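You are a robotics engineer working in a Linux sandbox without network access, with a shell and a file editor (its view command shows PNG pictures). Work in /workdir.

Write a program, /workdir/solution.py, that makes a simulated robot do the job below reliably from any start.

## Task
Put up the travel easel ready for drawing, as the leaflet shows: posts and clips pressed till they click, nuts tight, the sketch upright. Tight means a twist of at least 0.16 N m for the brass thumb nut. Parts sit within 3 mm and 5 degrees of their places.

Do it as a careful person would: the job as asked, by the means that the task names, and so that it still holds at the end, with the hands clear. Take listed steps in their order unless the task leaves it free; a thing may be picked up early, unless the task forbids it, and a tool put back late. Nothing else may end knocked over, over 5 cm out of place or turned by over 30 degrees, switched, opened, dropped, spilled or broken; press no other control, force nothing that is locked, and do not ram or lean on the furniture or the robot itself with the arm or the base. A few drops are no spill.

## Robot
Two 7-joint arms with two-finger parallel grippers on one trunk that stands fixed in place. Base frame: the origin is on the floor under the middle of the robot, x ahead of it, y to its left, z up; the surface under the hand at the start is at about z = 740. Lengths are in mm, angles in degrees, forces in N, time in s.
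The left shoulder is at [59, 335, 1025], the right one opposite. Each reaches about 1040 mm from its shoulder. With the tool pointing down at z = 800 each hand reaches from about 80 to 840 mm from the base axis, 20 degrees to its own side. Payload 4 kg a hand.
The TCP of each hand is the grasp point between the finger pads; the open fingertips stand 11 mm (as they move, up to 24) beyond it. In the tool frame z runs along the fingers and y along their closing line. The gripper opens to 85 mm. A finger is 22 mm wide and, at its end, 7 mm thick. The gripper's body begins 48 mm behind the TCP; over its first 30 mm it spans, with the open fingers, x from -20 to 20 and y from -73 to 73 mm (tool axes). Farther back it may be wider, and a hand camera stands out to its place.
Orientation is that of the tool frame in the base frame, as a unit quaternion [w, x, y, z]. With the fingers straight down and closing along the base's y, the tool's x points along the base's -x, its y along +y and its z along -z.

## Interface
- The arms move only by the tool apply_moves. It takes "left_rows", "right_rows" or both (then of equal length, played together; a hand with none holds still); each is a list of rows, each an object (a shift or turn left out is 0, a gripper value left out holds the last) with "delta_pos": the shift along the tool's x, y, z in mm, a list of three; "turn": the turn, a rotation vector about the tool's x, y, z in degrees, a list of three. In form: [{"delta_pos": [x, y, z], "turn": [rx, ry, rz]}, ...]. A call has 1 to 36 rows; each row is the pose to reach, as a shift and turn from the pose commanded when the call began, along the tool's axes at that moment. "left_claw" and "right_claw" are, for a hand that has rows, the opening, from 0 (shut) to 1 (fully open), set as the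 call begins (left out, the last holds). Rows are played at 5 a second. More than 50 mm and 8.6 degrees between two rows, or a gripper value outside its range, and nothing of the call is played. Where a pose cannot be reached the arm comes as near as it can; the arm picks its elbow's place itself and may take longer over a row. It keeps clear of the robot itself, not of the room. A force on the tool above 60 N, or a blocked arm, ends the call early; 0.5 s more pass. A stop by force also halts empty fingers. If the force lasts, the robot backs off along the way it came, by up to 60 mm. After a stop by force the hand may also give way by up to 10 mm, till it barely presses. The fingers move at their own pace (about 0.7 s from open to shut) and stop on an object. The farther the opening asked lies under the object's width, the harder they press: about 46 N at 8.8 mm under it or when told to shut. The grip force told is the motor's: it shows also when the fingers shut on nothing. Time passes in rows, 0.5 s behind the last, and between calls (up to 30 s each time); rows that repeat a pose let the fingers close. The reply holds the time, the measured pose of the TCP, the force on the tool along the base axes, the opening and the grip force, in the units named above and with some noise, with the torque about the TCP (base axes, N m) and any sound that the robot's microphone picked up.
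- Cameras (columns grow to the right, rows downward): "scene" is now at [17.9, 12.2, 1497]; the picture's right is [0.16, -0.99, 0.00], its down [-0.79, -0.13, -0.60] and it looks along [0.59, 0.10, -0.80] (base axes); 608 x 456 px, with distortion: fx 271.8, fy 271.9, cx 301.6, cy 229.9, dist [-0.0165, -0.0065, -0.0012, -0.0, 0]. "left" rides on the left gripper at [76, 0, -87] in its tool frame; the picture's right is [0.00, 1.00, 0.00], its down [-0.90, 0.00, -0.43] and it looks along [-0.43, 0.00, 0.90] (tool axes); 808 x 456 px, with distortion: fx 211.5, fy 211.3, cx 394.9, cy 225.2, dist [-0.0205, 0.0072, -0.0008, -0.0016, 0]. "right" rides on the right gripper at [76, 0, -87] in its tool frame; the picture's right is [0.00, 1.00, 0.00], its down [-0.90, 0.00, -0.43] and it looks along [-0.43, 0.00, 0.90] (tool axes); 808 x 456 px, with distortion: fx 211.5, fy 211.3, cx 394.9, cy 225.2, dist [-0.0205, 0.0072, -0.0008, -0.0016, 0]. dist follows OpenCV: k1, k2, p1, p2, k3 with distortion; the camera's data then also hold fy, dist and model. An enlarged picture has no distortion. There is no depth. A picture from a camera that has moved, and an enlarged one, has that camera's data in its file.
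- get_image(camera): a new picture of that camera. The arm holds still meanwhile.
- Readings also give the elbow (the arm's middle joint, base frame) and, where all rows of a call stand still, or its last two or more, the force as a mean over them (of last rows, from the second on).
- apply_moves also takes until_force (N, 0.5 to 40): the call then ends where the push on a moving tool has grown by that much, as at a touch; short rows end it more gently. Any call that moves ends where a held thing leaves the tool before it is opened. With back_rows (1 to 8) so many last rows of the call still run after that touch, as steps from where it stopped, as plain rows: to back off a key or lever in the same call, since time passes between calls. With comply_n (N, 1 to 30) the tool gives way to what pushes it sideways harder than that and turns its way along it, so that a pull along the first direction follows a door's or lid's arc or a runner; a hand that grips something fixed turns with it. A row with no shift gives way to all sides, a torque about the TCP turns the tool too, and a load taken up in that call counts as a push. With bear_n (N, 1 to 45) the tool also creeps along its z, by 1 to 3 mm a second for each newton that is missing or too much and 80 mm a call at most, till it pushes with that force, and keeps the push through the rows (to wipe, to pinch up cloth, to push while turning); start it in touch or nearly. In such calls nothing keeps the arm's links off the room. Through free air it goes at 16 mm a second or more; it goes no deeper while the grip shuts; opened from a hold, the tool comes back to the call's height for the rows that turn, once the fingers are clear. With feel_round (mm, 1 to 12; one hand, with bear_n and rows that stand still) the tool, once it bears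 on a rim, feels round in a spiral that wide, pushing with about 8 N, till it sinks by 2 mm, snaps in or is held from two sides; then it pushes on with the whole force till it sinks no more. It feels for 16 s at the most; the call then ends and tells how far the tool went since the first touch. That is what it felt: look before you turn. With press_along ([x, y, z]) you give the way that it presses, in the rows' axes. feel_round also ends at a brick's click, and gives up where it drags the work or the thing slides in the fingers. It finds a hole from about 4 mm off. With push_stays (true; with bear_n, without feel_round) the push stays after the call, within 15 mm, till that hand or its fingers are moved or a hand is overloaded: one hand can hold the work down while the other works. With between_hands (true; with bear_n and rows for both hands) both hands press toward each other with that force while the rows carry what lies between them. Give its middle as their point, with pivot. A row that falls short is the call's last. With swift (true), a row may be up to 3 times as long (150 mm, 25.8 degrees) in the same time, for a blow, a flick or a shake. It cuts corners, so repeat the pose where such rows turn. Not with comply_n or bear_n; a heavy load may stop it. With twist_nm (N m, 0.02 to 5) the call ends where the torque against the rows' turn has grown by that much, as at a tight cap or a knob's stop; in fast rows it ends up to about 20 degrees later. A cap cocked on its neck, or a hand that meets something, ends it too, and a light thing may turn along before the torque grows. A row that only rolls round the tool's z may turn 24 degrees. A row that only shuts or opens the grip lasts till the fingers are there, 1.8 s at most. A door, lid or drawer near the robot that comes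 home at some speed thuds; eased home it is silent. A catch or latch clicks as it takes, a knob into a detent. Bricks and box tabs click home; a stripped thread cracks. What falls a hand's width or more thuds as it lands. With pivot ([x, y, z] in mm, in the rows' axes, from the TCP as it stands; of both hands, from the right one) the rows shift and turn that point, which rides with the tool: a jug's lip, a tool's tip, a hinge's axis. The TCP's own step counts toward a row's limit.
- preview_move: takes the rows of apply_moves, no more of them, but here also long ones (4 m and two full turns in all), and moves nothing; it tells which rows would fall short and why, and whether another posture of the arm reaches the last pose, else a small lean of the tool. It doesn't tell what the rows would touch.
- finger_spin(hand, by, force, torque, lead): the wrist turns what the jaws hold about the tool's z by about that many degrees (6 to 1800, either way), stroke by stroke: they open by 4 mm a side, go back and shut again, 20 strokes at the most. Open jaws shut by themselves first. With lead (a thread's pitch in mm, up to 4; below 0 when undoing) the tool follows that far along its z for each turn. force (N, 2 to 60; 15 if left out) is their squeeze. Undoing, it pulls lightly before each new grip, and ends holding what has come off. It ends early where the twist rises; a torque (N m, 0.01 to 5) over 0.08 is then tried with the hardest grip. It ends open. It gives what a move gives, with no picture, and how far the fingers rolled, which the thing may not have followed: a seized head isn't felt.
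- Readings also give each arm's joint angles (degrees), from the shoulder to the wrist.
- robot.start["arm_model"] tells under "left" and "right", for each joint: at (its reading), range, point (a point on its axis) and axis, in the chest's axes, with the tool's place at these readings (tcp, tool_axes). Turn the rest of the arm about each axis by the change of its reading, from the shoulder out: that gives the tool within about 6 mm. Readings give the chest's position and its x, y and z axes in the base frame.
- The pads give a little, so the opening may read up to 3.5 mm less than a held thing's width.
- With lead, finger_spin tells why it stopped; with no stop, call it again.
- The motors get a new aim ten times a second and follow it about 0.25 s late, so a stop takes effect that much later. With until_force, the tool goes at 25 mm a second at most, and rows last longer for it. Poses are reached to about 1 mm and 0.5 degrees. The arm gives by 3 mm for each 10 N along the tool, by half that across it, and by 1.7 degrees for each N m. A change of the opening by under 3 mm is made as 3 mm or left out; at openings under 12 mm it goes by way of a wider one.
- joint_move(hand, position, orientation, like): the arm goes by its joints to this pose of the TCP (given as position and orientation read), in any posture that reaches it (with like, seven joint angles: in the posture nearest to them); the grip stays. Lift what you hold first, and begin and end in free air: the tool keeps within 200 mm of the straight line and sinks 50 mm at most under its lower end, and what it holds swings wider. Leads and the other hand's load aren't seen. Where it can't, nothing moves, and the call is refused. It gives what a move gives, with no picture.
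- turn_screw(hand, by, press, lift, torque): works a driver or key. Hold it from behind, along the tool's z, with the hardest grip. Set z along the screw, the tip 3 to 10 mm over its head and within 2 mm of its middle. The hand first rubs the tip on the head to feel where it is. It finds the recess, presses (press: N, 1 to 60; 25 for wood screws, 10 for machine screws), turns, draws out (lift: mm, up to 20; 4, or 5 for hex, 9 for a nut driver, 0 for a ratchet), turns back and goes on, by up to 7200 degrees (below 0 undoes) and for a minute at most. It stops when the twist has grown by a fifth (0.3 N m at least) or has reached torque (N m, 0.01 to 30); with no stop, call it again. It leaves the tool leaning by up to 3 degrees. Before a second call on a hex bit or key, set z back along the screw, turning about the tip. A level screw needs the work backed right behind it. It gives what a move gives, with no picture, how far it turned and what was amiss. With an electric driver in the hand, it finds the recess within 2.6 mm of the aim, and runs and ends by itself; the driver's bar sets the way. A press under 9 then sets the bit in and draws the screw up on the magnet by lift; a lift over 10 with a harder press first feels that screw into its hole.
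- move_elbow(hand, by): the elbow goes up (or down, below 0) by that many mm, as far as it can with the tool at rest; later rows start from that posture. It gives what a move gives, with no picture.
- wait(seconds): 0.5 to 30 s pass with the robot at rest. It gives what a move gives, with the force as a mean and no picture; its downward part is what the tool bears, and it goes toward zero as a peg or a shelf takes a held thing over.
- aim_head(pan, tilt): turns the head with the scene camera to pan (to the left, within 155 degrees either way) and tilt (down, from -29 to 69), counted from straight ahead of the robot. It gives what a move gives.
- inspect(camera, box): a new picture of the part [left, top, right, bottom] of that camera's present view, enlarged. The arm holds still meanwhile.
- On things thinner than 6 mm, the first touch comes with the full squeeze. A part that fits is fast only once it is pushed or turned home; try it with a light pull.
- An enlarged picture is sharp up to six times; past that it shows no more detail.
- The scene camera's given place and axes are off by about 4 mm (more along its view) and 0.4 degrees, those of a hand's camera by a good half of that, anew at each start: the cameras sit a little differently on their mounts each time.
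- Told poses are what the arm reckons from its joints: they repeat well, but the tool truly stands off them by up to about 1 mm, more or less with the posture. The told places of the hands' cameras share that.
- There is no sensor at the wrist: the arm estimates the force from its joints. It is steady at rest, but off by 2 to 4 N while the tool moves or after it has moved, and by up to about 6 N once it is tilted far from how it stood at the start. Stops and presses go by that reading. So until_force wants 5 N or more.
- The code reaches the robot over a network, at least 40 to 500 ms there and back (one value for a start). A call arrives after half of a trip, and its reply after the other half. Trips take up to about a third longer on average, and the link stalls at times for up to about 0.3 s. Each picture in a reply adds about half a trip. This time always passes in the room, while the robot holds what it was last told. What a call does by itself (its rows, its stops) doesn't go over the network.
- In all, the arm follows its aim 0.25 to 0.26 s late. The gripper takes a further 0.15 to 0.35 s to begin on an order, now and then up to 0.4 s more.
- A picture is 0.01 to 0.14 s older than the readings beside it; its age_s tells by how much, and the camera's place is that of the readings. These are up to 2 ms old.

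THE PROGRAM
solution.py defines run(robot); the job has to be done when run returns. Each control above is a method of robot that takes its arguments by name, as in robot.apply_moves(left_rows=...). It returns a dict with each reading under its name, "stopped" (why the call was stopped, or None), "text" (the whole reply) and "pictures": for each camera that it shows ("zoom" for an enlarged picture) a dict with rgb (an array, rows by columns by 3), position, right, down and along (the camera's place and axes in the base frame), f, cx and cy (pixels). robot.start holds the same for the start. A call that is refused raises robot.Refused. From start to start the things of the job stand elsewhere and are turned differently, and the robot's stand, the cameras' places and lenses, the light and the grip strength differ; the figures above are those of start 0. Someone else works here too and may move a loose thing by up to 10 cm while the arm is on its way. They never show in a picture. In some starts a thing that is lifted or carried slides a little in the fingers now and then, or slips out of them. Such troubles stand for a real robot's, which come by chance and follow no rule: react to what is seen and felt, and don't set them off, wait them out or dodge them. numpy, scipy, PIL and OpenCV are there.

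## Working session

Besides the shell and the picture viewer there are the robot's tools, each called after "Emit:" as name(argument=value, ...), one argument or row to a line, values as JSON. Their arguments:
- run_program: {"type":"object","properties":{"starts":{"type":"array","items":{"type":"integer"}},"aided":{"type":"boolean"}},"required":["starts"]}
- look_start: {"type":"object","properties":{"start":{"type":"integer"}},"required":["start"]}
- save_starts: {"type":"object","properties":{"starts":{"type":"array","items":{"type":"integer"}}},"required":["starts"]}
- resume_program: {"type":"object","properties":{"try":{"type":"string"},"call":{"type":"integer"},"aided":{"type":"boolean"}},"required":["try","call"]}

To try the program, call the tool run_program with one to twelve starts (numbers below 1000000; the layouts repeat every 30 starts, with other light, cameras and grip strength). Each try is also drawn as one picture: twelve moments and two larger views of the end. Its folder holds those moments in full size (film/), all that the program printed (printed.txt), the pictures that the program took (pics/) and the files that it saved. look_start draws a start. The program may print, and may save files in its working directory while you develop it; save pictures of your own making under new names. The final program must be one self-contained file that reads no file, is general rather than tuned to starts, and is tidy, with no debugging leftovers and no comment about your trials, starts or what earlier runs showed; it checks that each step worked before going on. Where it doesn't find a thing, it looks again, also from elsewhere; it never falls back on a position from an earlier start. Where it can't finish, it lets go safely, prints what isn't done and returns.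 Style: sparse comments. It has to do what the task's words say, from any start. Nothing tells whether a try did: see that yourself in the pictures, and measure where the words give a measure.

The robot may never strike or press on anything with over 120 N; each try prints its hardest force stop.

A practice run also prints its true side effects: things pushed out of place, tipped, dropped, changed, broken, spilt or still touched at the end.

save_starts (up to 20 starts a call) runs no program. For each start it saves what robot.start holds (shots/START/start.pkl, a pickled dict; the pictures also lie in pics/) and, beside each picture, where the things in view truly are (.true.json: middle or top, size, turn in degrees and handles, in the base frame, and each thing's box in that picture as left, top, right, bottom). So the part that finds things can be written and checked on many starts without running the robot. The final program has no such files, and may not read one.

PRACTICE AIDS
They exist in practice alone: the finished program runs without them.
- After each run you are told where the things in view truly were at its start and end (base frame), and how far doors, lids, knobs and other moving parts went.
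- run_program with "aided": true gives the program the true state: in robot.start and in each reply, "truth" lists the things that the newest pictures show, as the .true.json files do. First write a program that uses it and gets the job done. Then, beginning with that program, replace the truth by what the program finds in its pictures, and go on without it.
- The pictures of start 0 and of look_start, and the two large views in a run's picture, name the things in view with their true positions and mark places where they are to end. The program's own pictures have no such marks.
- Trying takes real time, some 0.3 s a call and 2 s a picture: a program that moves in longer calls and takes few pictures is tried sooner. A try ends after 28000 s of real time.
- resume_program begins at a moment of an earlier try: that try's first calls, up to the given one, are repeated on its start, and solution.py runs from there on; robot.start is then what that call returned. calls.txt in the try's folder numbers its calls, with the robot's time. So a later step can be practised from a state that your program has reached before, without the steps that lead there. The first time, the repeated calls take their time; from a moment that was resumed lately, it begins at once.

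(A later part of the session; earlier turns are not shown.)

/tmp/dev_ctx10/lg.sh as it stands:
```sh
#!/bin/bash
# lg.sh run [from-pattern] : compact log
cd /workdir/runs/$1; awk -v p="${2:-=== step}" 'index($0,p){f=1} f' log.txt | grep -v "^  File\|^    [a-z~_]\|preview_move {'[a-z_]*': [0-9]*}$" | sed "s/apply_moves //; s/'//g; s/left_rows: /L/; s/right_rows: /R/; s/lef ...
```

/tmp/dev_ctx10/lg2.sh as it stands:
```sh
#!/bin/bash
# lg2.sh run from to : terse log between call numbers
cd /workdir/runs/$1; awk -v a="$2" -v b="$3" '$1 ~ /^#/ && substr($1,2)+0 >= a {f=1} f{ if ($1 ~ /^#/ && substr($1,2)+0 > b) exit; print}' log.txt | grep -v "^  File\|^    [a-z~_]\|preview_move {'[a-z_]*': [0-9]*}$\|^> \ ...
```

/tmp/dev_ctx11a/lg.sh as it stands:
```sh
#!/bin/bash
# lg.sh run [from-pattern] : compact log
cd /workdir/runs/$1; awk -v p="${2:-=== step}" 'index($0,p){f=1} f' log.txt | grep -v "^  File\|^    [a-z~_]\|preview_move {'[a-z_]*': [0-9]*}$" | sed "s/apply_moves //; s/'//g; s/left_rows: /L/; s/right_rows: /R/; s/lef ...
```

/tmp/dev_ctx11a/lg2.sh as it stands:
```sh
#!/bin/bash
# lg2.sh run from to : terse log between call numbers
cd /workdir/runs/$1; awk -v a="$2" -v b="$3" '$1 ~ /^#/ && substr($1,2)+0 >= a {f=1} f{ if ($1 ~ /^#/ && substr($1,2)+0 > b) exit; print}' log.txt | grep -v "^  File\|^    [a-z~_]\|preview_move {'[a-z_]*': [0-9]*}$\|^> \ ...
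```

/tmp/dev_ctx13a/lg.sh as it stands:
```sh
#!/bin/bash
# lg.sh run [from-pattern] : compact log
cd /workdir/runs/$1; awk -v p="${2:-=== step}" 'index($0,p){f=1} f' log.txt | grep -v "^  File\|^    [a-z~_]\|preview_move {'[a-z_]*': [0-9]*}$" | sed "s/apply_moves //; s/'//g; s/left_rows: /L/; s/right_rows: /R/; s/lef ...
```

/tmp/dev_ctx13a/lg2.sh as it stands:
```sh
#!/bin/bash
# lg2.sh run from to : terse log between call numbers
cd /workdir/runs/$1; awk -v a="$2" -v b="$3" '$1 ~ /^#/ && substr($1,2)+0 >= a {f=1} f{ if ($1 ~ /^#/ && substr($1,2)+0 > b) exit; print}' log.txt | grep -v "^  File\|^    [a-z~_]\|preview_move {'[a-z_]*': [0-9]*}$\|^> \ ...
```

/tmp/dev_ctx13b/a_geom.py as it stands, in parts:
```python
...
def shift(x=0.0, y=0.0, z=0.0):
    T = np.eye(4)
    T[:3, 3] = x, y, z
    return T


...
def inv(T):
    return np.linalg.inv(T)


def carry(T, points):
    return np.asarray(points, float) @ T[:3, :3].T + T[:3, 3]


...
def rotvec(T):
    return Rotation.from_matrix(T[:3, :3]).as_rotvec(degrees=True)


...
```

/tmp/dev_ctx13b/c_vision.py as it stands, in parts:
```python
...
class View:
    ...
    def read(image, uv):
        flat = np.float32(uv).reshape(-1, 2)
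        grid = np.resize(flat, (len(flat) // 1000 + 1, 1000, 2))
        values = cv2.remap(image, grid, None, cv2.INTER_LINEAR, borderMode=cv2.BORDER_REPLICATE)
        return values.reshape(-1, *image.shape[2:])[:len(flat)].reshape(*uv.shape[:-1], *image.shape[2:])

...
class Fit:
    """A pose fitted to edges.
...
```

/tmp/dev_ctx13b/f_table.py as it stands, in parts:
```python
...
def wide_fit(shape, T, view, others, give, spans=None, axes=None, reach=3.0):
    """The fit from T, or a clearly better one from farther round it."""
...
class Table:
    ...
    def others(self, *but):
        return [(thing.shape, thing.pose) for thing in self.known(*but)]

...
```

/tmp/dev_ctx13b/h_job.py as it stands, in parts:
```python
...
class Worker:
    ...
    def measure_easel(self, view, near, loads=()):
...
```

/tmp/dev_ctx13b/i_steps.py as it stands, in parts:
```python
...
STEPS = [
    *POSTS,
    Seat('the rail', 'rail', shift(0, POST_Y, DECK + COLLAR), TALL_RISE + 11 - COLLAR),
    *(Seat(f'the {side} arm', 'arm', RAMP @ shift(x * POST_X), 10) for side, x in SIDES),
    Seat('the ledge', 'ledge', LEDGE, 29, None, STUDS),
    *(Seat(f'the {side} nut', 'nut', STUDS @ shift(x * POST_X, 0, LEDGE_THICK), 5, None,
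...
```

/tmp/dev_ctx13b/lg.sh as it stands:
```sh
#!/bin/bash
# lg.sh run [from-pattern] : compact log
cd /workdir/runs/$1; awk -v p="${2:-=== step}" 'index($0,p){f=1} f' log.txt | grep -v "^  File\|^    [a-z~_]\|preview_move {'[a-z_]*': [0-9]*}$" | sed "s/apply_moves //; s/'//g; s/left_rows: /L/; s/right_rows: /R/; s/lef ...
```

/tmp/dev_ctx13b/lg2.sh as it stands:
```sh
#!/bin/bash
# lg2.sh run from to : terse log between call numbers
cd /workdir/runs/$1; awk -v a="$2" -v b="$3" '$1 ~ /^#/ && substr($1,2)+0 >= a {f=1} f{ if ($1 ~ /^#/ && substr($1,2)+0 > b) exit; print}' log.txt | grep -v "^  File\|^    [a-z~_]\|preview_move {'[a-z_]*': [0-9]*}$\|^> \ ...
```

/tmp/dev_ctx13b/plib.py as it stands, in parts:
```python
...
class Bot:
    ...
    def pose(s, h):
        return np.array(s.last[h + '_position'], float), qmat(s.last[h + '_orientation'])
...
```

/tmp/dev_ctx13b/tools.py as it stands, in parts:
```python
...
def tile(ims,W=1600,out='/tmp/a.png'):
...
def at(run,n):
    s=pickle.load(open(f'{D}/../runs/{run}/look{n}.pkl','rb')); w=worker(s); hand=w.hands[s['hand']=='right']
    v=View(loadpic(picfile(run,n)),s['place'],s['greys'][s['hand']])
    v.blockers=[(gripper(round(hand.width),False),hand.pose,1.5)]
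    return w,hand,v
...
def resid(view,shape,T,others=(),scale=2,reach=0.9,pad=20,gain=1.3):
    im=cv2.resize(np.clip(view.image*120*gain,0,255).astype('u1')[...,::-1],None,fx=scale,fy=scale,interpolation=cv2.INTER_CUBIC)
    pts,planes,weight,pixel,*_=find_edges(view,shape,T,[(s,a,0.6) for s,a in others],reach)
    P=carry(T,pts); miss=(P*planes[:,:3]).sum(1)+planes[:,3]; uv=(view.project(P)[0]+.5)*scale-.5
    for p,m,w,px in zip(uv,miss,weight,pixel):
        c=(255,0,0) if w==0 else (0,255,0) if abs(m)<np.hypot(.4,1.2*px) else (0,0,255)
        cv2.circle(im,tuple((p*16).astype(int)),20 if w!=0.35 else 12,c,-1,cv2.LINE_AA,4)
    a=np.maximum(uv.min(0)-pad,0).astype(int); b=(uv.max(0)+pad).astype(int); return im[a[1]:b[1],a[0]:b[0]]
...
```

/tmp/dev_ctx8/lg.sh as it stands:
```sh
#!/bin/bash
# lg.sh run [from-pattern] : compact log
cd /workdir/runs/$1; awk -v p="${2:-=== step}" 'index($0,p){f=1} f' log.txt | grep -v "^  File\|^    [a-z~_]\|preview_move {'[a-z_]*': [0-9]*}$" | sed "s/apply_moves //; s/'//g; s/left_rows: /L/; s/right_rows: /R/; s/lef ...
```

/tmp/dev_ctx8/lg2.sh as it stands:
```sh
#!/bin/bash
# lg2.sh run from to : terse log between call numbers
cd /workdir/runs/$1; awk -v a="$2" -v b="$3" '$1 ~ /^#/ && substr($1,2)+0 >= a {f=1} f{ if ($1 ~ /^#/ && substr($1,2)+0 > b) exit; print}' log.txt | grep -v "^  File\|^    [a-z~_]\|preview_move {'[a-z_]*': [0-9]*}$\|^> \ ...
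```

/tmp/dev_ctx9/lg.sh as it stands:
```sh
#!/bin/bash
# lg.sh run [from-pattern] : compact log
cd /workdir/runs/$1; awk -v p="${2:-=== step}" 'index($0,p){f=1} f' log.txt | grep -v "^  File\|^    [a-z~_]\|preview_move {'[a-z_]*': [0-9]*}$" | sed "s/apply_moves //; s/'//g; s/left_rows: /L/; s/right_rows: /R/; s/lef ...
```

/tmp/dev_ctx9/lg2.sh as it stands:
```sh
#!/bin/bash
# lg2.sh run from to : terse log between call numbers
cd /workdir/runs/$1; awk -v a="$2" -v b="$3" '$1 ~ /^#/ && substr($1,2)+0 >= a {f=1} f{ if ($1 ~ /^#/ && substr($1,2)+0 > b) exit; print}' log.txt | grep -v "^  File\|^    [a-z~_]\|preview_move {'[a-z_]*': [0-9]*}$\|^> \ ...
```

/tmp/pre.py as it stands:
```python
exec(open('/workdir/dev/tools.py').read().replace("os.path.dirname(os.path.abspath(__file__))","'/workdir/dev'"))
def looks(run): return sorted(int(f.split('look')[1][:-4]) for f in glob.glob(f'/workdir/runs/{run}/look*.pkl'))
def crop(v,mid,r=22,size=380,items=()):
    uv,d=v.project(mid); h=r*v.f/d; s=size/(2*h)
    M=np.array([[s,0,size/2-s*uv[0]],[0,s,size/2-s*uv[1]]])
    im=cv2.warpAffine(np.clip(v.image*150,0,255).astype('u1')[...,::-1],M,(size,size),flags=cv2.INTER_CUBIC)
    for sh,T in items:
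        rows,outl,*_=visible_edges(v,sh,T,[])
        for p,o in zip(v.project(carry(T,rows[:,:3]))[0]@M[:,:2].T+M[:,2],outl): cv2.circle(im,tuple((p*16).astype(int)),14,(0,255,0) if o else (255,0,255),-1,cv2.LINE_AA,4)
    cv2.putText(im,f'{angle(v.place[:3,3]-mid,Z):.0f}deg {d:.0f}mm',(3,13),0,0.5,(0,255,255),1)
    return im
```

View /workdir/runs/033_start192/film.png

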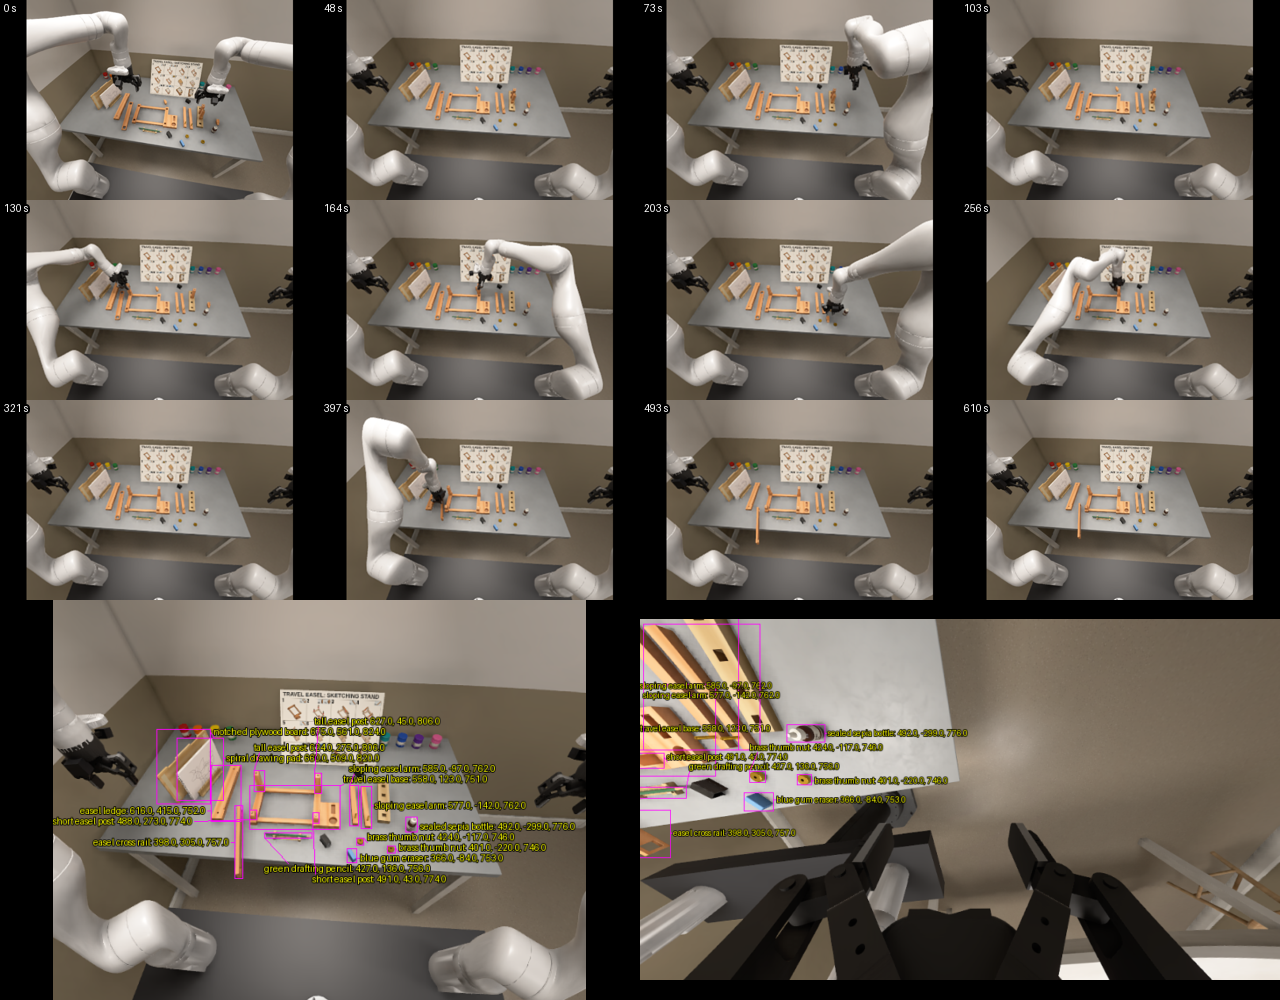

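```bash
cd /workdir/dev; ./lg.sh 033_start194 "=== step 12" 190 | grep -v "inspect\|aim_head\|^> \(measure\|let_go\|put\|send_home\|survey\)\|fits \|easel \[" | sed 's/ j\[[-0-9,]*\]//; s/^  *//' | head -120
```

```text
=== step 12 the left clip call 338 real 1652
> attempt the left clip 
plan clip at [ 345. -190.  753.] up [  0 100   0] cost 1.8 0.6s [(0, 2, L, 45, 0.8, 1.1)]
plan clip at [333.  55. 753.] up [  0 100   0] cost 5.7 1.5s [(0, 111, R, 15, 0.2, 0.2), (111, 2, L, 45, 0.7, 1.1)]
> take left clip   
#340 {L14, claw: 1.0} t977 p[405.7,-160.3,826.9] F[-1.6,0.7,0.1] w85.2 g0.0
#342 {L4, claw: 0.59} t979 p[385.0,-172.1,801.0] F[0.2,0.3,1.9] w50.4 g0.1
#343 {L13, until_force: 9} t982 p[364.4,-182.8,777.9] F[0.6,0.4,1.3] w50.4 g0.1
feel left -0.2
#344 {L1, claw: 0.0} t984 p[364.5,-182.9,777.7] F[-0.5,0.7,1.7] w40.1 g46.4
#345 {L5} t986 p[364.7,-182.1,813.0] F[0.4,0.8,0.8] w40.1 g46.4
took True [ 4.1 -0.  22.3] r[-35.2  35.2 -84.6]
#347 {L21} t991 p[530.8,123.5,988.6] F[-0.9,0.2,1.3] w40.1 g46.0
#348 {L10} t994 p[599.1,245.5,929.8] F[-1.1,1.2,1.1] w40.1 g45.7
> aim left the left clip
held [ 0.3  0.2 27.2] r[-30.5  30.4 -86. ]
#350 {L2} t996 p[600.9,247.5,936.0] F[-0.4,1.3,0.7] w40.1 g45.7
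> aim left the left clip
held [-0.2  0.1 27.7] r[-30.4  30.2 -86. ]
#352 {L2} t997 p[585.4,246.8,926.8] F[1.1,1.2,1.5] w40.1 g46.4
#353 {L15, until_force: 8} t1001 p[567.5,247.2,918.6] F[1.0,0.9,2.4] w40.1 g45.6
feel left 0.1
> aim left the left clip
held [-0.4  0.1 28.1] r[-30.4  30.1 -86.1]
#355 {L1, claw: 0.59} t1002 p[567.5,246.9,918.5] F[1.9,1.7,2.1] w49.9 g0.1
#356 {L6} t1004 p[583.6,247.2,987.0] F[0.9,1.9,1.0] w49.9 g0.1
> check the left clip left
check the left clip off inf [-0.1  0.8  1.3 -3.2  0.2  0.1] 0.77 0.97
! attempt: it is not in its place
> attempt the left clip 
> check the left clip
#359 {L14, claw: 1.0} t1009 p[540.8,228.9,977.3] F[-0.1,0.6,1.9] w84.7 g0.1
check the left clip off inf [ 0.3  0.1  2.   0.3 -0.3  0.1] 0.54 1.0
> find_lost 
#362 {L15, claw: 1.0} t1013 p[400.0,569.4,1029.8] F[0.9,0.4,1.6] w84.7 g0.1
#371 {R21, claw: 1.0} t1024 p[315.7,-22.2,995.5] F[-0.6,-0.4,0.9] w85.2 g0.1
#372 {R14, claw: 1.0} t1027 p[247.2,447.3,962.8] F[-1.4,0.2,-0.2] w85.2 g0.0
#373 {R2} t1028 p[244.3,446.7,963.9] F[-0.9,0.3,-0.3] w85.2 g0.1
#377 {R12, claw: 1.0} t1038 p[149.7,66.4,972.4] F[-1.3,0.9,0.0] w85.2 g0.0
#381 {R21, claw: 1.0} t1052 p[396.5,-519.7,1026.6] F[0.3,1.9,-0.1] w85.2 g0.1
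#382 {R4, claw: 1.0} t1054 p[400.9,-569.5,1029.8] F[0.2,1.6,-0.4] w85.2 g0.1
#384 {R21, claw: 1.0} t1059 p[174.2,5.8,976.8] F[-1.2,-0.6,-0.2] w85.2 g0.1
#385 {R4, claw: 1.0} t1060 p[150.9,66.5,971.0] F[0.2,0.6,0.4] w85.2 g0.0
#389 {R3, claw: 1.0} t1071 p[150.9,66.2,971.1] F[0.0,1.8,-0.6] w85.2 g0.1
#393 {R3, claw: 1.0} t1080 p[150.2,66.4,961.3] F[-0.7,1.4,0.4] w85.2 g0.0
#396 {R21, claw: 1.0} t1090 p[481.1,-283.6,953.6] F[-1.0,1.2,0.8] w85.2 g0.0
#397 {R2} t1091 p[478.6,-284.5,956.4] F[0.1,1.6,-0.3] w85.2 g0.1
#398 {R13, claw: 1.0} t1094 p[660.7,-478.3,952.5] F[-0.6,0.6,-0.5] w85.2 g0.0
#401 {R10, claw: 1.0} t1097 p[710.3,-167.6,951.7] F[-0.1,-1.0,0.8] w85.2 g0.0
#404 {R15, claw: 1.0} t1109 p[399.0,-571.0,1027.8] F[-0.3,0.6,-0.1] w85.2 g0.1
#405 {R2} t1110 p[400.2,-569.8,1029.7] F[-1.3,-0.2,-1.9] w85.2 g0.1
#407 {L17, claw: 1.0} t1114 p[690.2,90.6,952.6] F[0.1,1.1,0.0] w84.7 g0.1
#410 {L9, claw: 1.0} t1131 p[689.5,370.6,953.3] F[1.6,1.5,1.3] w84.7 g0.0
#413 {L21, claw: 1.0} t1146 p[386.3,-348.5,955.8] F[-0.7,1.3,1.6] w84.7 g0.1
#414 {L2} t1147 p[391.3,-348.2,959.6] F[-0.1,1.0,1.3] w84.7 g0.1
#415 {L4, claw: 1.0} t1149 p[359.9,-420.7,960.3] F[0.3,-0.5,0.3] w84.7 g0.0
#418 {L14, claw: 1.0} t1155 p[310.2,-169.4,954.0] F[0.7,-0.2,0.3] w84.7 g0.0
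#421 {L21, claw: 1.0} t1170 p[426.5,434.5,1014.8] F[0.4,-0.8,1.1] w84.7 g0.1
#422 {L6, claw: 1.0} t1171 p[399.6,570.6,1030.3] F[-0.3,-0.4,1.8] w84.7 g0.2
#424 {R21, claw: 1.0} t1176 p[407.5,-40.5,967.3] F[0.6,-0.5,-0.4] w85.2 g0.1
#425 {R2} t1177 p[408.1,-40.6,970.5] F[-0.6,0.0,-2.1] w85.2 g0.0
#426 {R6, claw: 1.0} t1179 p[408.9,111.1,952.8] F[0.3,-0.5,-0.7] w85.2 g0.2
plan clip at [637. 349. 751.] up [  0 -10 100] cost 4.7 0.5s [(1, 3, L, 90, 3.0, 1.7)]
plan clip at [333.  55. 753.] up [  0 100   0] cost 5.8 1.3s [(0, 105, R, 15, 0.2, 0.2), (105, 1, L, 60, 1.6, 0.2)]
> take left clip   
#429 {R21, claw: 1.0} t1189 p[453.2,-451.9,1016.9] F[0.1,1.3,0.6] w85.2 g0.1
#430 {R6, claw: 1.0} t1191 p[400.5,-569.9,1030.4] F[0.3,0.0,-1.5] w85.2 g0.1
#432 {L13, claw: 0.59} t1195 p[616.1,357.0,843.3] F[0.5,0.7,2.6] w49.9 g0.1
! take: the clip is not where it was
! attempt: the clip is not where it was
> attempt the left clip 
> find_lost 
#435 {L13, claw: 1.0} t1201 p[399.7,569.7,1030.0] F[0.4,-0.7,1.6] w84.7 g0.0
#444 {R21, claw: 1.0} t1212 p[220.3,-25.3,983.3] F[0.4,0.6,0.6] w85.2 g0.0
#445 {R6, claw: 1.0} t1213 p[150.8,76.9,970.5] F[-0.1,0.4,-0.5] w85.2 g0.0
#449 {R3, claw: 1.0} t1223 p[150.0,76.5,971.6] F[-0.9,-1.1,-0.9] w85.2 g0.1
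#453 {R3, claw: 1.0} t1235 p[150.0,76.4,971.8] F[-0.8,1.2,-3.2] w85.2 g0.0
#457 {R3, claw: 1.0} t1245 p[150.0,76.6,970.8] F[0.4,0.9,0.0] w85.2 g0.1
#461 {R3, claw: 1.0} t1253 p[150.8,75.8,960.9] F[0.8,1.9,0.6] w85.2 g0.2
#464 {R21, claw: 1.0} t1265 p[478.4,-282.3,956.3] F[-0.1,1.6,0.2] w85.2 g0.1
#465 {R13, claw: 1.0} t1268 p[659.6,-477.8,954.0] F[0.4,1.3,-1.0] w85.2 g0.1
#468 {R10, claw: 1.0} t1271 p[710.8,-168.9,952.1] F[0.5,0.4,0.7] w85.2 g0.1
#471 {R15, claw: 1.0} t1281 p[398.8,-569.5,1030.4] F[-0.3,0.4,-0.4] w85.2 g0.1
#473 {L17, claw: 1.0} t1285 p[688.1,89.7,951.0] F[-0.3,0.1,1.3] w84.7 g0.1
#476 {L10, claw: 1.0} t1302 p[691.1,370.0,954.1] F[-0.1,-0.3,2.8] w84.7 g0.1
#479 {L21, claw: 1.0} t1316 p[389.5,-348.5,959.4] F[0.3,-0.8,2.3] w84.7 g0.0
#480 {L4, claw: 1.0} t1318 p[360.2,-421.4,961.1] F[-0.1,-1.3,1.4] w84.7 g0.0
#483 {L14, claw: 1.0} t1323 p[310.1,-169.0,953.2] F[0.3,0.1,0.8] w84.7 g0.1
#486 {L21, claw: 1.0} t1338 p[426.6,435.4,1013.2] F[0.6,0.5,2.3] w84.7 g0.0
#487 {L6, claw: 1.0} t1340 p[400.6,570.0,1029.5] F[1.3,0.1,0.6] w84.7 g0.0
#489 {R21, claw: 1.0} t1345 p[406.0,-39.9,967.8] F[-0.7,0.0,-0.9] w85.2 g0.1
#490 {R2} t1346 p[408.2,-40.9,970.8] F[1.0,1.2,0.2] w85.2 g0.0
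#491 {R6, claw: 1.0} t1348 p[409.8,111.2,952.8] F[-0.4,-0.5,-1.1] w85.2 g0.0
plan clip at [636. 348. 751.] up [  0 -10 100] cost 4.7 0.5s [(1, 3, L, 90, 4.1, 0.5)]
plan clip at [333.  55. 753.] up [  0 100   0] cost 5.8 1.3s [(0, 105, R, 15, 0.2, 0.2), (105, 1, L, 60, 1.6, 0.2)]
> take left clip   
#494 {R21, claw: 1.0} t1358 p[453.8,-452.7,1013.2] F[0.1,-0.7,-0.7] w85.2 g0.1
#495 {R6, claw: 1.0} t1360 p[400.1,-569.5,1029.7] F[0.1,-1.0,-0.9] w85.2 g0.0
#497 {L21, claw: 0.59} t1365 p[615.6,357.0,900.8] F[0.6,0.5,0.7] w49.9 g0.1
#498 {L4, claw: 0.59} t1366 p[614.0,356.5,842.2] F[-0.2,0.7,1.6] w49.9 g0.0
! take: the clip is not where it was
! attempt: the clip is not where it was
> attempt the left clip 
> find_lost 
#501 {L21, claw: 1.0} t1374 p[423.8,548.6,1019.4] F[0.6,0.4,1.9] w84.7 g0.1
#502 {L4, claw: 1.0} t1376 p[400.0,569.7,1030.2] F[1.2,0.0,1.9] w84.7 g0.0
#511 {R21, claw: 1.0} t1386 p[197.0,-8.6,981.4] F[-0.6,0.7,-0.6] w85.2 g0.0
#512 {R5, claw: 1.0} t1388 p[150.5,71.8,971.0] F[-0.4,-0.3,-0.5] w85.2 g0.0
#516 {R11, claw: 1.0} t1405 p[220.3,389.3,973.8] F[-1.6,-1.1,-0.1] w85.2 g0.0
#520 {R11, claw: 1.0} t1422 p[150.3,68.9,972.9] F[1.4,0.7,-0.1] w85.2 g0.1
#524 {R3, claw: 1.0} t1438 p[150.4,70.2,971.5] F[0.6,1.2,-0.2] w85.2 g0.1
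#528 {R3, claw: 1.0} t1446 p[151.3,69.5,960.7] F[-0.4,1.1,-0.7] w85.2 g0.1
#531 {R21, claw: 1.0} t1457 p[479.1,-284.1,954.6] F[0.3,0.3,0.1] w85.2 g0.1
#532 {R13, claw: 1.0} t1460 p[660.0,-478.0,953.2] F[-0.8,1.3,-0.2] w85.2 g0.0
#535 {R10, claw: 1.0} t1463 p[710.1,-167.8,952.7] F[1.6,-1.2,-1.2] w85.2 g0.0
#538 {R15, claw: 1.0} t1472 p[398.5,-569.3,1030.4] F[1.4,1.8,-0.6] w85.2 g0.1
#539 joint_move {hand: right, position: [400.0, -570.0, 1030.0], orientation: [-0.0, 1.0, -0.08, -0.0], like: [-35, 20, 0, 88, 0, 72, 26]} t1474 p[400.1,-570.0,1030.1] F[-0.3,-0.2,-1.4] w
#541 {L17, claw: 1.0} t1479 p[688.0,89.2,951.7] F[0.4,0.0,1.0] w84.7 g0.1
#544 {L10, claw: 1.0} t1495 p[688.8,369.8,952.8] F[0.1,-0.2,2.2] w84.7 g0.0
#547 {L21, claw: 1.0} t1508 p[391.6,-349.2,959.5] F[0.2,0.6,2.0] w84.7 g0.0
```

View /workdir/runs/033_start194/film.png

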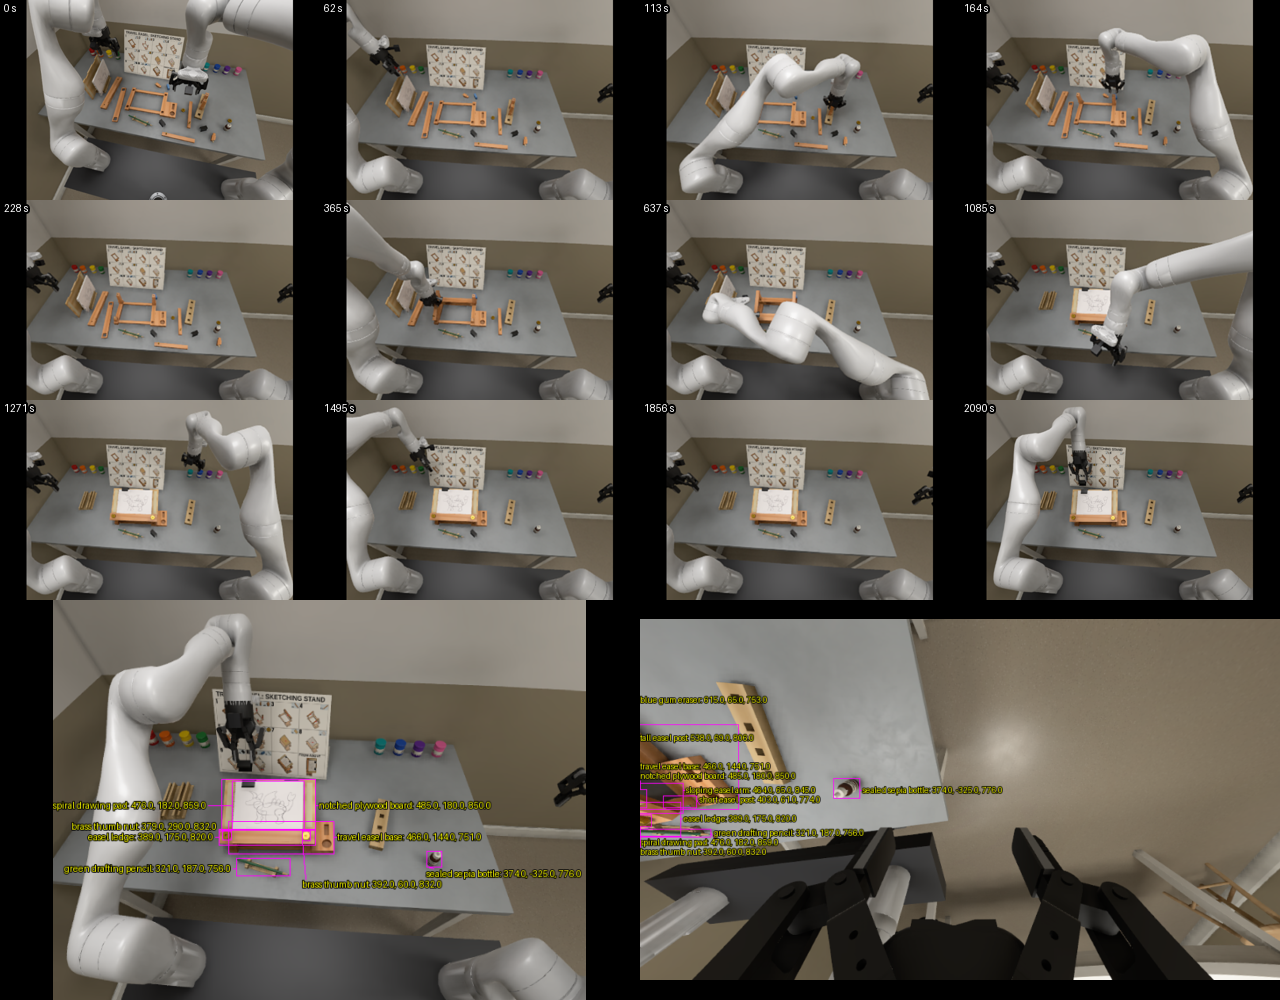

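```bash
cd /workdir/dev; cat > /tmp/t194.py <<'EOF'
exec(open('/tmp/pre.py').read())
run='033_start194'
print([n for n in looks(run) if 345<n<365])
ims=[]
seat=STEPS[12]
for n in (357,360):
    w,hand,v=at(run,n)
    t=[t for t in w.table.things if t.kind=='clip' and t.last is not None][0]
    home=w.easel.pose@seat.place; t.pose=home
    w.measure_easel(v,t.middle); home=w.easel.pose@seat.place
    axes=home@shift(*t.shape.middle); others=w.table.others(t); give=(2,2,2,1.5,1.5,1.5)
    f=wide_fit(t.shape,home,v,others,give,(9,13,7,0,0,6),axes)
    print(n,f.support,(inv(home)@f.pose)[:3,3],rotvec(inv(home)@f.pose))
    ims.append(crop(v,carry(home,(0,-6,0)),40,520,[(t.shape,f.pose)]))
    for dy in (6,9.5,12):
        g=Fit(t.shape,home@shift(y=dy),v,others,(2,2,2,4,2,2),axes@shift(y=dy))
        print('   ',dy,round(g.support,2),(inv(home)@g.pose)[:3,3],rotvec(inv(home)@g.pose))
    ims.append(resid(v,t.shape,g.pose,others,2,pad=60))
tile(ims,1600)
EOF
python /tmp/t194.py; grep -h "check the \(left\|right\) clip off" ../runs/03[123]_start*/log.txt | awk '{print $(NF-1)}' | sort -n | uniq -c | tr '\n' ' '
```

```text
[349, 351, 354, 357, 360]
      2 0.0       1 0.51       1 0.54       1 0.58       1 0.59       1 0.61       4 0.62       1 0.64       1 0.66       5 0.68       1 0.72       1 0.74       1 0.77       1 0.79       1 0.8       1 0.82       1 0.84       1 0.85       1 0.87       2 0.88       2 0.89       2 0.9       2 0.91       2 0.92       4 0.93       8 0.94       7 0.95       4 0.96      12 0.97      10 0.98      11 0.99       9 1.0 Traceback (most recent call last):
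  File "/tmp/t194.py", line 8, in <module>
    t=[t for t in w.table.things if t.kind=='clip' and t.last is not None][0]
      ~~~~~~~~~~~~~~~~~~~~~~~~~~~~~~~~~~~~~~~~~~~~~~~~~~~~~~~~~~~~~~~~~~~~^^^
IndexError: list index out of range
```

View /tmp/a.png

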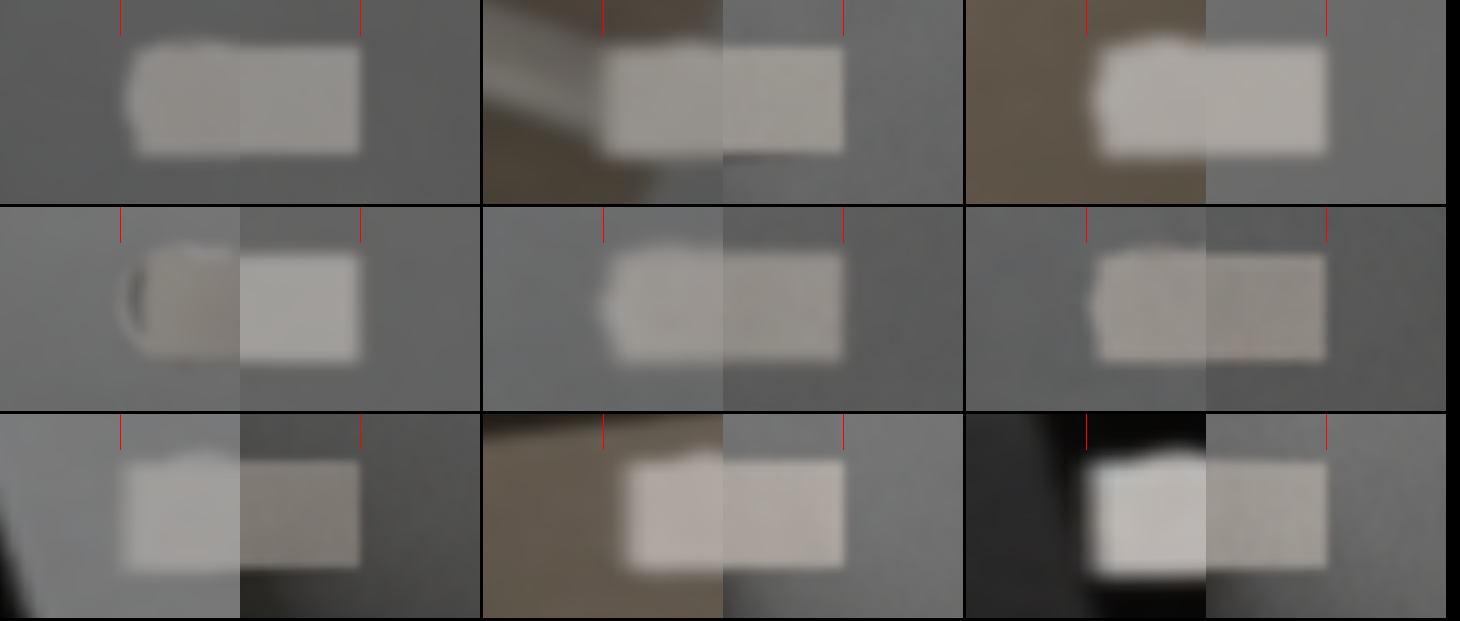

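```bash
cd /workdir/dev; sed -i "s/t=\[t for t in w.table.things if t.kind=='clip' and t.last is not None\]\[0\]/t=max([t for t in w.table.things if t.kind=='clip' and t.pose is not None],key=lambda t:t.pose[2,3])/" /tmp/t194.py; python /tmp/t194.py; grep "check the \(left\|right\) clip off" ../runs/03[123]_start*/log.txt | awk '$(NF-1)<0.86' | sed 's/..\/runs\///; s/\/log.txt: *check the//'
```

```text
[349, 351, 354, 357, 360]
357 0.7662186380415021 [ 0.46 11.96 -0.2 ] [-4.62  0.1   0.02]
    6 0.76 [ 0.07  8.   -2.18] [-5.74  0.19  0.22]
    9.5 1.0 [ 0.14  9.55 -1.46] [-5.51 -0.02  0.24]
    12 0.9 [ 0.38 11.36 -0.58] [-5.16  0.15 -0.13]
360 0.7140837235620181 [-0.4   9.01 -2.26] [-1.75  0.13 -0.31]
    6 0.62 [-0.42  5.9  -2.46] [-6.99 -0.01  0.25]
    9.5 0.75 [-0.04  9.29 -1.74] [-3.94  0.17 -0.09]
    12 0.78 [ 0.11  9.46 -1.36] [-4.08 -0.02 -0.01]
031_start169 left clip off 7.1 [0.5 1.  0.3 1.5 1.1 1.3] 0.68 1.0
031_start169 right clip off 6.7 [ 0.6  0.1 -0.1 -0.5  0.1 -0.2] 0.79 1.0
031_start170 left clip off inf [0. 0. 0. 0. 0. 0.] 0.0 0.0
031_start170 left clip off 6.3 [-0.   2.8  1.9 -1.1 -1.5 -1. ] 0.58 0.98
031_start171 left clip off 7.0 [-0.6  0.1 -0.4 -0.6 -0.2  0.4] 0.66 1.0
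031_start171 right clip off 6.4 [-0.2  3.1  2.4 -0.1 -1.2 -1.2] 0.59 0.94
031_start172 left clip off 5.8 [-0.  -0.2  0.  -0.2  0.6  0.2] 0.8 1.0
031_start172 right clip off inf [0. 0. 0. 0. 0. 0.] 0.0 0.0
031_start175 left clip off 4.6 [-0.3 -0.9  0.1 -0.7 -0.6 -0.8] 0.74 0.99
031_start176 right clip off 5.6 [-0.2 -2.  -0.3 -2.2  0.2  0.1] 0.85 0.92
031_start177 left clip off 6.4 [-0.1  3.9  3.3 -2.5  0.1  0.1] 0.64 0.99
031_start177 right clip off 7.3 [-0.5  1.2  0.1  1.5  0.4 -0.2] 0.68 1.0
032_start181 left clip off 7.0 [-0.6  0.1  0.8 -0.7 -0.   0.1] 0.82 0.95
032_start181 right clip off 9.8 [ 0.5  0.1  0.1 -0.   0.1  0.1] 0.68 0.89
032_start183 left clip off 5.7 [-0.3  3.8  2.7  0.5 -0.1  0.1] 0.61 0.99
032_start186 right clip off 7.0 [ 0.6  2.6  2.7 -0.9  0.2  0.1] 0.62 0.88
033_start187 right clip off 8.3 [ 0.   0.7  0.1  0.5  0.1 -0.2] 0.84 1.0
033_start188 right clip off 6.5 [ 0.2  2.9  2.4 -0.1  1.   1.3] 0.62 0.92
033_start190 left clip off 7.6 [ 0.2 -0.5 -0.5  0.2 -0.4  0.1] 0.51 0.96
033_start191 left clip off 7.2 [-0.8 -0.7 -0.1 -1.1 -0.5  0.1] 0.68 1.0
033_start193 left clip off 5.3 [-0.3  3.2  2.8 -1.   0.  -0.2] 0.62 0.96
033_start193 right clip off 6.3 [ 0.3  2.4  2.  -2.5  0.1 -0.1] 0.68 0.93
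033_start194 left clip off inf [-0.1  0.8  1.3 -3.2  0.2  0.1] 0.77 0.97
033_start194 left clip off inf [ 0.3  0.1  2.   0.3 -0.3  0.1] 0.54 1.0
033_start195 left clip off 5.3 [-0.4  3.3  1.5 -0.6  0.1  0.8] 0.62 0.99
033_start195 right clip off 4.9 [-0.  -0.5 -0.2 -0.6 -0.   0.3] 0.72 1.0
```

View /tmp/a.png

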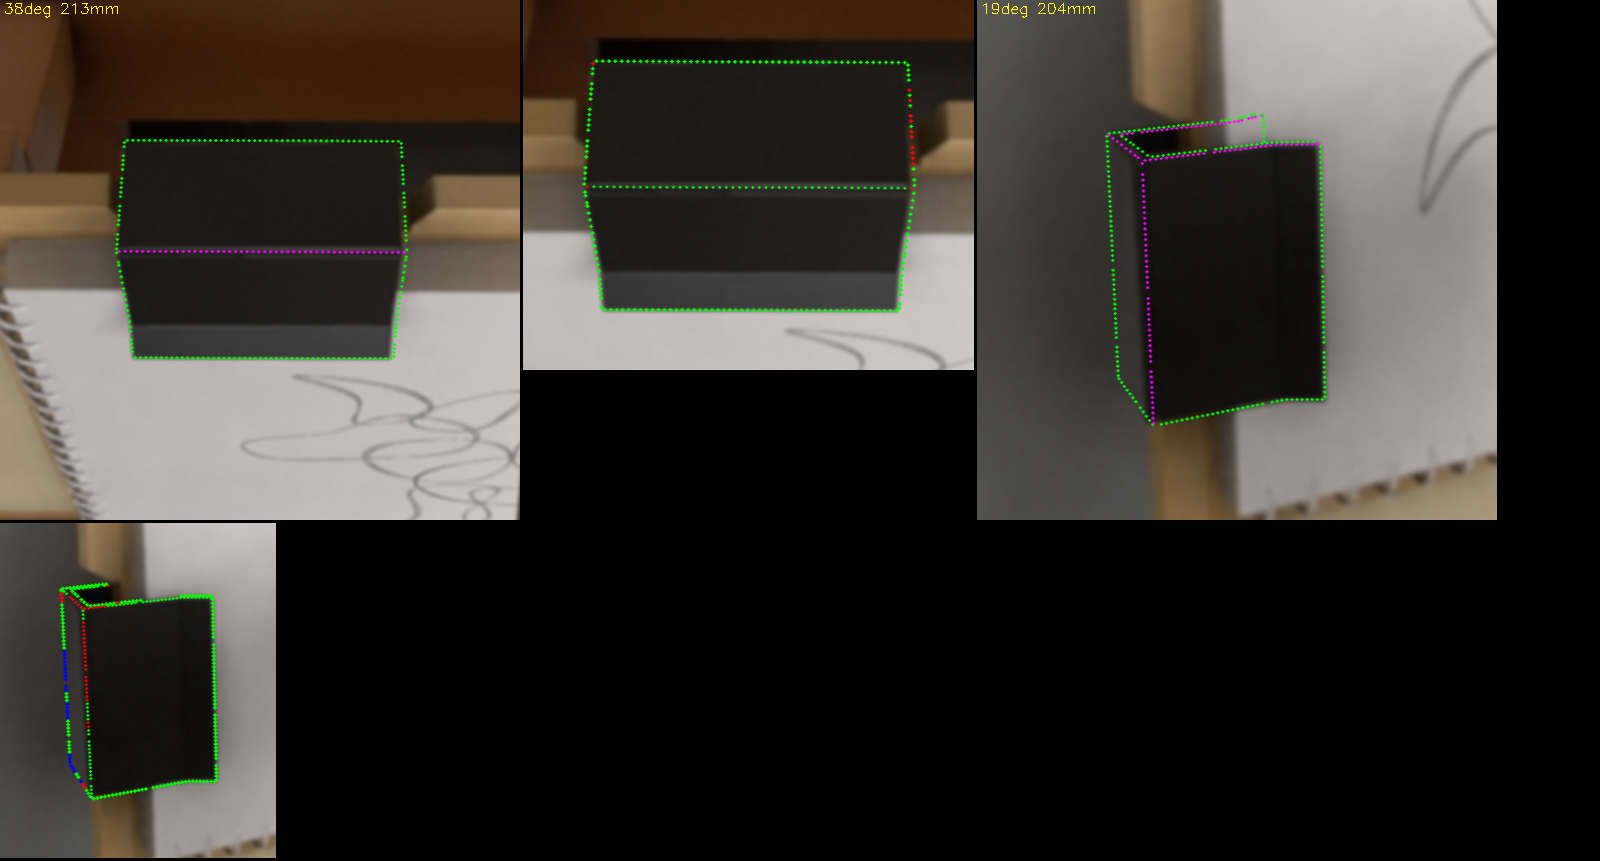

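```bash
cd /workdir/dev; ./lg2.sh 033_start194 770 830 210 j | grep -v "inspect\|aim_head\|fits \|easel \[" | tail -48; echo; grep -n "STOP" ../runs/033_start190/log.txt | grep -v "as much as was asked" | cut -c1-100
```

```text
#792 {L2} p[599.5,253.1,933.1] F[1.0,1.3,1.4] w40.1 g46.5 j[5,64,-4,27,-2,117,-11] | left hand out of reach, approached as far as the arm can: row 1 (row 1: joint 6 at its end (1 is at the shoulder); short by 7
> aim left the left clip
held [ 0.2  0.6 29.1] r[-93.2 -92.8  50.7]
#794 {L2} p[599.4,252.9,932.9] F[1.1,1.4,1.6] w40.1 g46.6 j[5,64,-4,27,-2,117,-11] | left hand out of reach, approached as far as the arm can: row 1 (row 1: joint 6 at its end (1 is at the shoulder); short by 7
#795 {L2} p[598.6,252.1,931.2] F[1.2,-0.2,0.5] w40.1 g46.4 j[5,64,-4,27,-2,117,-11] | left hand out of reach, approached as far as the arm can: row 1 (row 1: joint 6 at its end (1 is at the shoulder); short by 
> aim left the left clip
held [ 0.2  0.6 29.1] r[-93.2 -92.7  50.7]
#797 {L2} p[593.0,252.0,928.5] F[0.6,0.2,1.6] w40.1 g46.3 j[5,64,-4,29,-2,117,-11] | left hand out of reach, approached as far as the arm can: row 1 (row 1: joint 6 at its end (1 is at the shoulder); short by 4
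#798 {L2} p[589.3,251.1,925.5] F[1.0,-0.2,1.3] w40.1 g46.2 j[4,64,-8,29,1,117,-12]
#799 {L15, until_force: 8} p[580.5,251.1,921.2] F[0.1,0.3,2.1] w40.1 g46.6 j[4,63,-8,33,1,116,-12] STOP  11 (left hand): touch; the commanded pose now lies on the rows line, as far along as the tool got  the co
feel left 10.3
#800 {L8, until_force: 8} p[579.5,251.1,920.8] F[0.2,1.0,2.1] w40.1 g46.6 j[4,63,-8,33,1,116,-12] STOP  5 (left hand): touch; the commanded pose now lies on the rows line, as far along as the tool got  the comm
feel left 9.3
> aim left the left clip
held [ 0.3  0.6 29. ] r[-93.2 -92.7  50.8]
#802 {L5} p[584.8,251.5,922.6] F[0.4,1.2,1.2] w40.1 g46.5 j[4,65,-8,30,1,118,-12] | left hand out of reach, approached as far as the arm can: row 2 (row 2: joint 6 at its end (1 is at the shoulder); short by 6.
#803 {L3} p[586.6,251.4,923.5] F[0.3,0.7,1.9] w40.1 g46.2 j[4,64,-8,30,1,117,-12] | left hand out of reach, approached as far as the arm can: row 1 (row 1: joint 6 at its end (1 is at the shoulder); short by 8.
! attempt: the left hand stopped short: None
> attempt the left clip 
> lay_down left  
#804 preview_move {L16} | left hand would fall short: row 1, 2 (row 1: joint 6 at its end (1 is at the shoulder); short by 22.0 mm and 0.0 degrees; another posture of the arm reaches the last pose)
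#805 preview_move {L18} | left hand would fall short: row 1, 2, 3, 4 (row 1: joint 6 at its end (1 is at the shoulder); short by 25.0 mm and 0.0 degrees; another posture of the arm reaches the last pose)
#806 preview_move {L20} | left hand would fall short: row 1, 2, 3, 4, 5 (row 1: joint 6 at its end (1 is at the shoulder); short by 24.0 mm and 1.0 degrees; another posture of the arm reaches the last pose)
> send_home left
#807 preview_move {L14} | left hand would fall short: row 1, 2 (row 1: joint 6 at its end (1 is at the shoulder); short by 17.0 mm and 0.0 degrees; another posture of the arm reaches the last pose)
#808 preview_move {L14} | left hand would fall short: row 1, 2, 3, 4 (row 1: joint 6 at its end (1 is at the shoulder); short by 18.0 mm and 1.0 degrees; another posture of the arm reaches the last pose)
#809 preview_move {L15} | left hand would fall short: row 1, 2, 3, 4, 5, 6 (row 1: joint 6 at its end (1 is at the shoulder); short by 22.0 mm and 0.0 degrees; another posture of the arm reaches the last pose)
#810 {L9} p[580.9,252.0,942.8] F[0.2,-0.6,0.1] w40.1 g46.5 j[6,62,-1,31,-4,118,-10] | left hand out of reach, approached as far as the arm can: row 1 (row 1: joint 6 at its end (1 is at the shoulder); short by 
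! send_home: the left hand stopped short: None
! lay_down: the left hand stopped short: None
! attempt: the left hand stopped short: None
> lay_down left  
#811 preview_move {L15} | left hand would fall short: row 1 (row 1: joint 6 at its end (1 is at the shoulder); short by 29.0 mm and 1.0 degrees; another posture of the arm reaches the last pose)
#812 preview_move {L17} | left hand would fall short: row 1, 2, 3 (row 1: joint 6 at its end (1 is at the shoulder); short by 32.0 mm and 1.0 degrees; another posture of the arm reaches the last pose)
#813 preview_move {L20} | left hand would fall short: row 1, 2, 3, 4, 5 (row 1: joint 6 at its end (1 is at the shoulder); short by 20.0 mm and 1.0 degrees; another posture of the arm reaches the last pose)
> send_home left
#814 preview_move {L13} | left hand would fall short: row 1, 2 (row 1: joint 6 at its end (1 is at the shoulder); short by 16.0 mm and 0.0 degrees; another posture of the arm reaches the last pose)
#815 preview_move {L14} | left hand would fall short: row 1, 2, 3, 4 (row 1: joint 6 at its end (1 is at the shoulder); short by 22.0 mm and 0.0 degrees; another posture of the arm reaches the last pose)
#816 preview_move {L14} | left hand would fall short: row 1, 2, 3, 4, 5 (row 1: joint 6 at its end (1 is at the shoulder); short by 21.0 mm and 1.0 degrees; another posture of the arm reaches the last pose)
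#817 {L8} p[575.7,253.1,956.0] F[0.9,-0.6,1.2] w40.1 g46.9 j[4,60,-9,33,2,117,-13] | left hand out of reach, approached as far as the arm can: row 1 (row 1: joint 6 at its end (1 is at the shoulder); short by 1
! send_home: the left hand stopped short: None
! lay_down: the left hand stopped short: None
> send_home left
#818 preview_move {L12} | left hand would fall short: row 1 (row 1: joint 6 at its end (1 is at the shoulder); short by 18.0 mm and 0.0 degrees; another posture of the arm reaches the last pose)
#819 preview_move {L13} | left hand would fall short: row 1, 2, 3 (row 1: joint 6 at its end (1 is at the shoulder); short by 29.0 mm and 0.0 degrees; another posture of the arm reaches the last pose)
#820 preview_move {L13} | left hand would fall short: row 1, 2, 3, 4 (row 1: joint 6 at its end (1 is at the shoulder); short by 31.0 mm and 0.0 degrees; another posture of the arm reaches the last pose)
#821 {L8} p[572.6,254.0,968.1] F[1.6,-0.5,2.8] w40.1 g46.5 j[2,59,-13,34,4,118,-14] | left hand out of reach, approached as far as the arm can: row 1 (row 1: joint 6 at its end (1 is at the shoulder); short by 
! send_home: the left hand stopped short: None

495:   #245 finger_spin {'hand': 'right', 'by': 1800, 'lead': 1, 'torque': 0.22} t536 p[507.4,225.0,
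530:   #264 finger_spin {'hand': 'right', 'by': 1800, 'lead': 1, 'torque': 0.22} t656 p[511.6,220.0,
599:   #302 finger_spin {'hand': 'left', 'by': 1800, 'lead': 1, 'torque': 0.22} t892 p[477.2,-9.4,85
```

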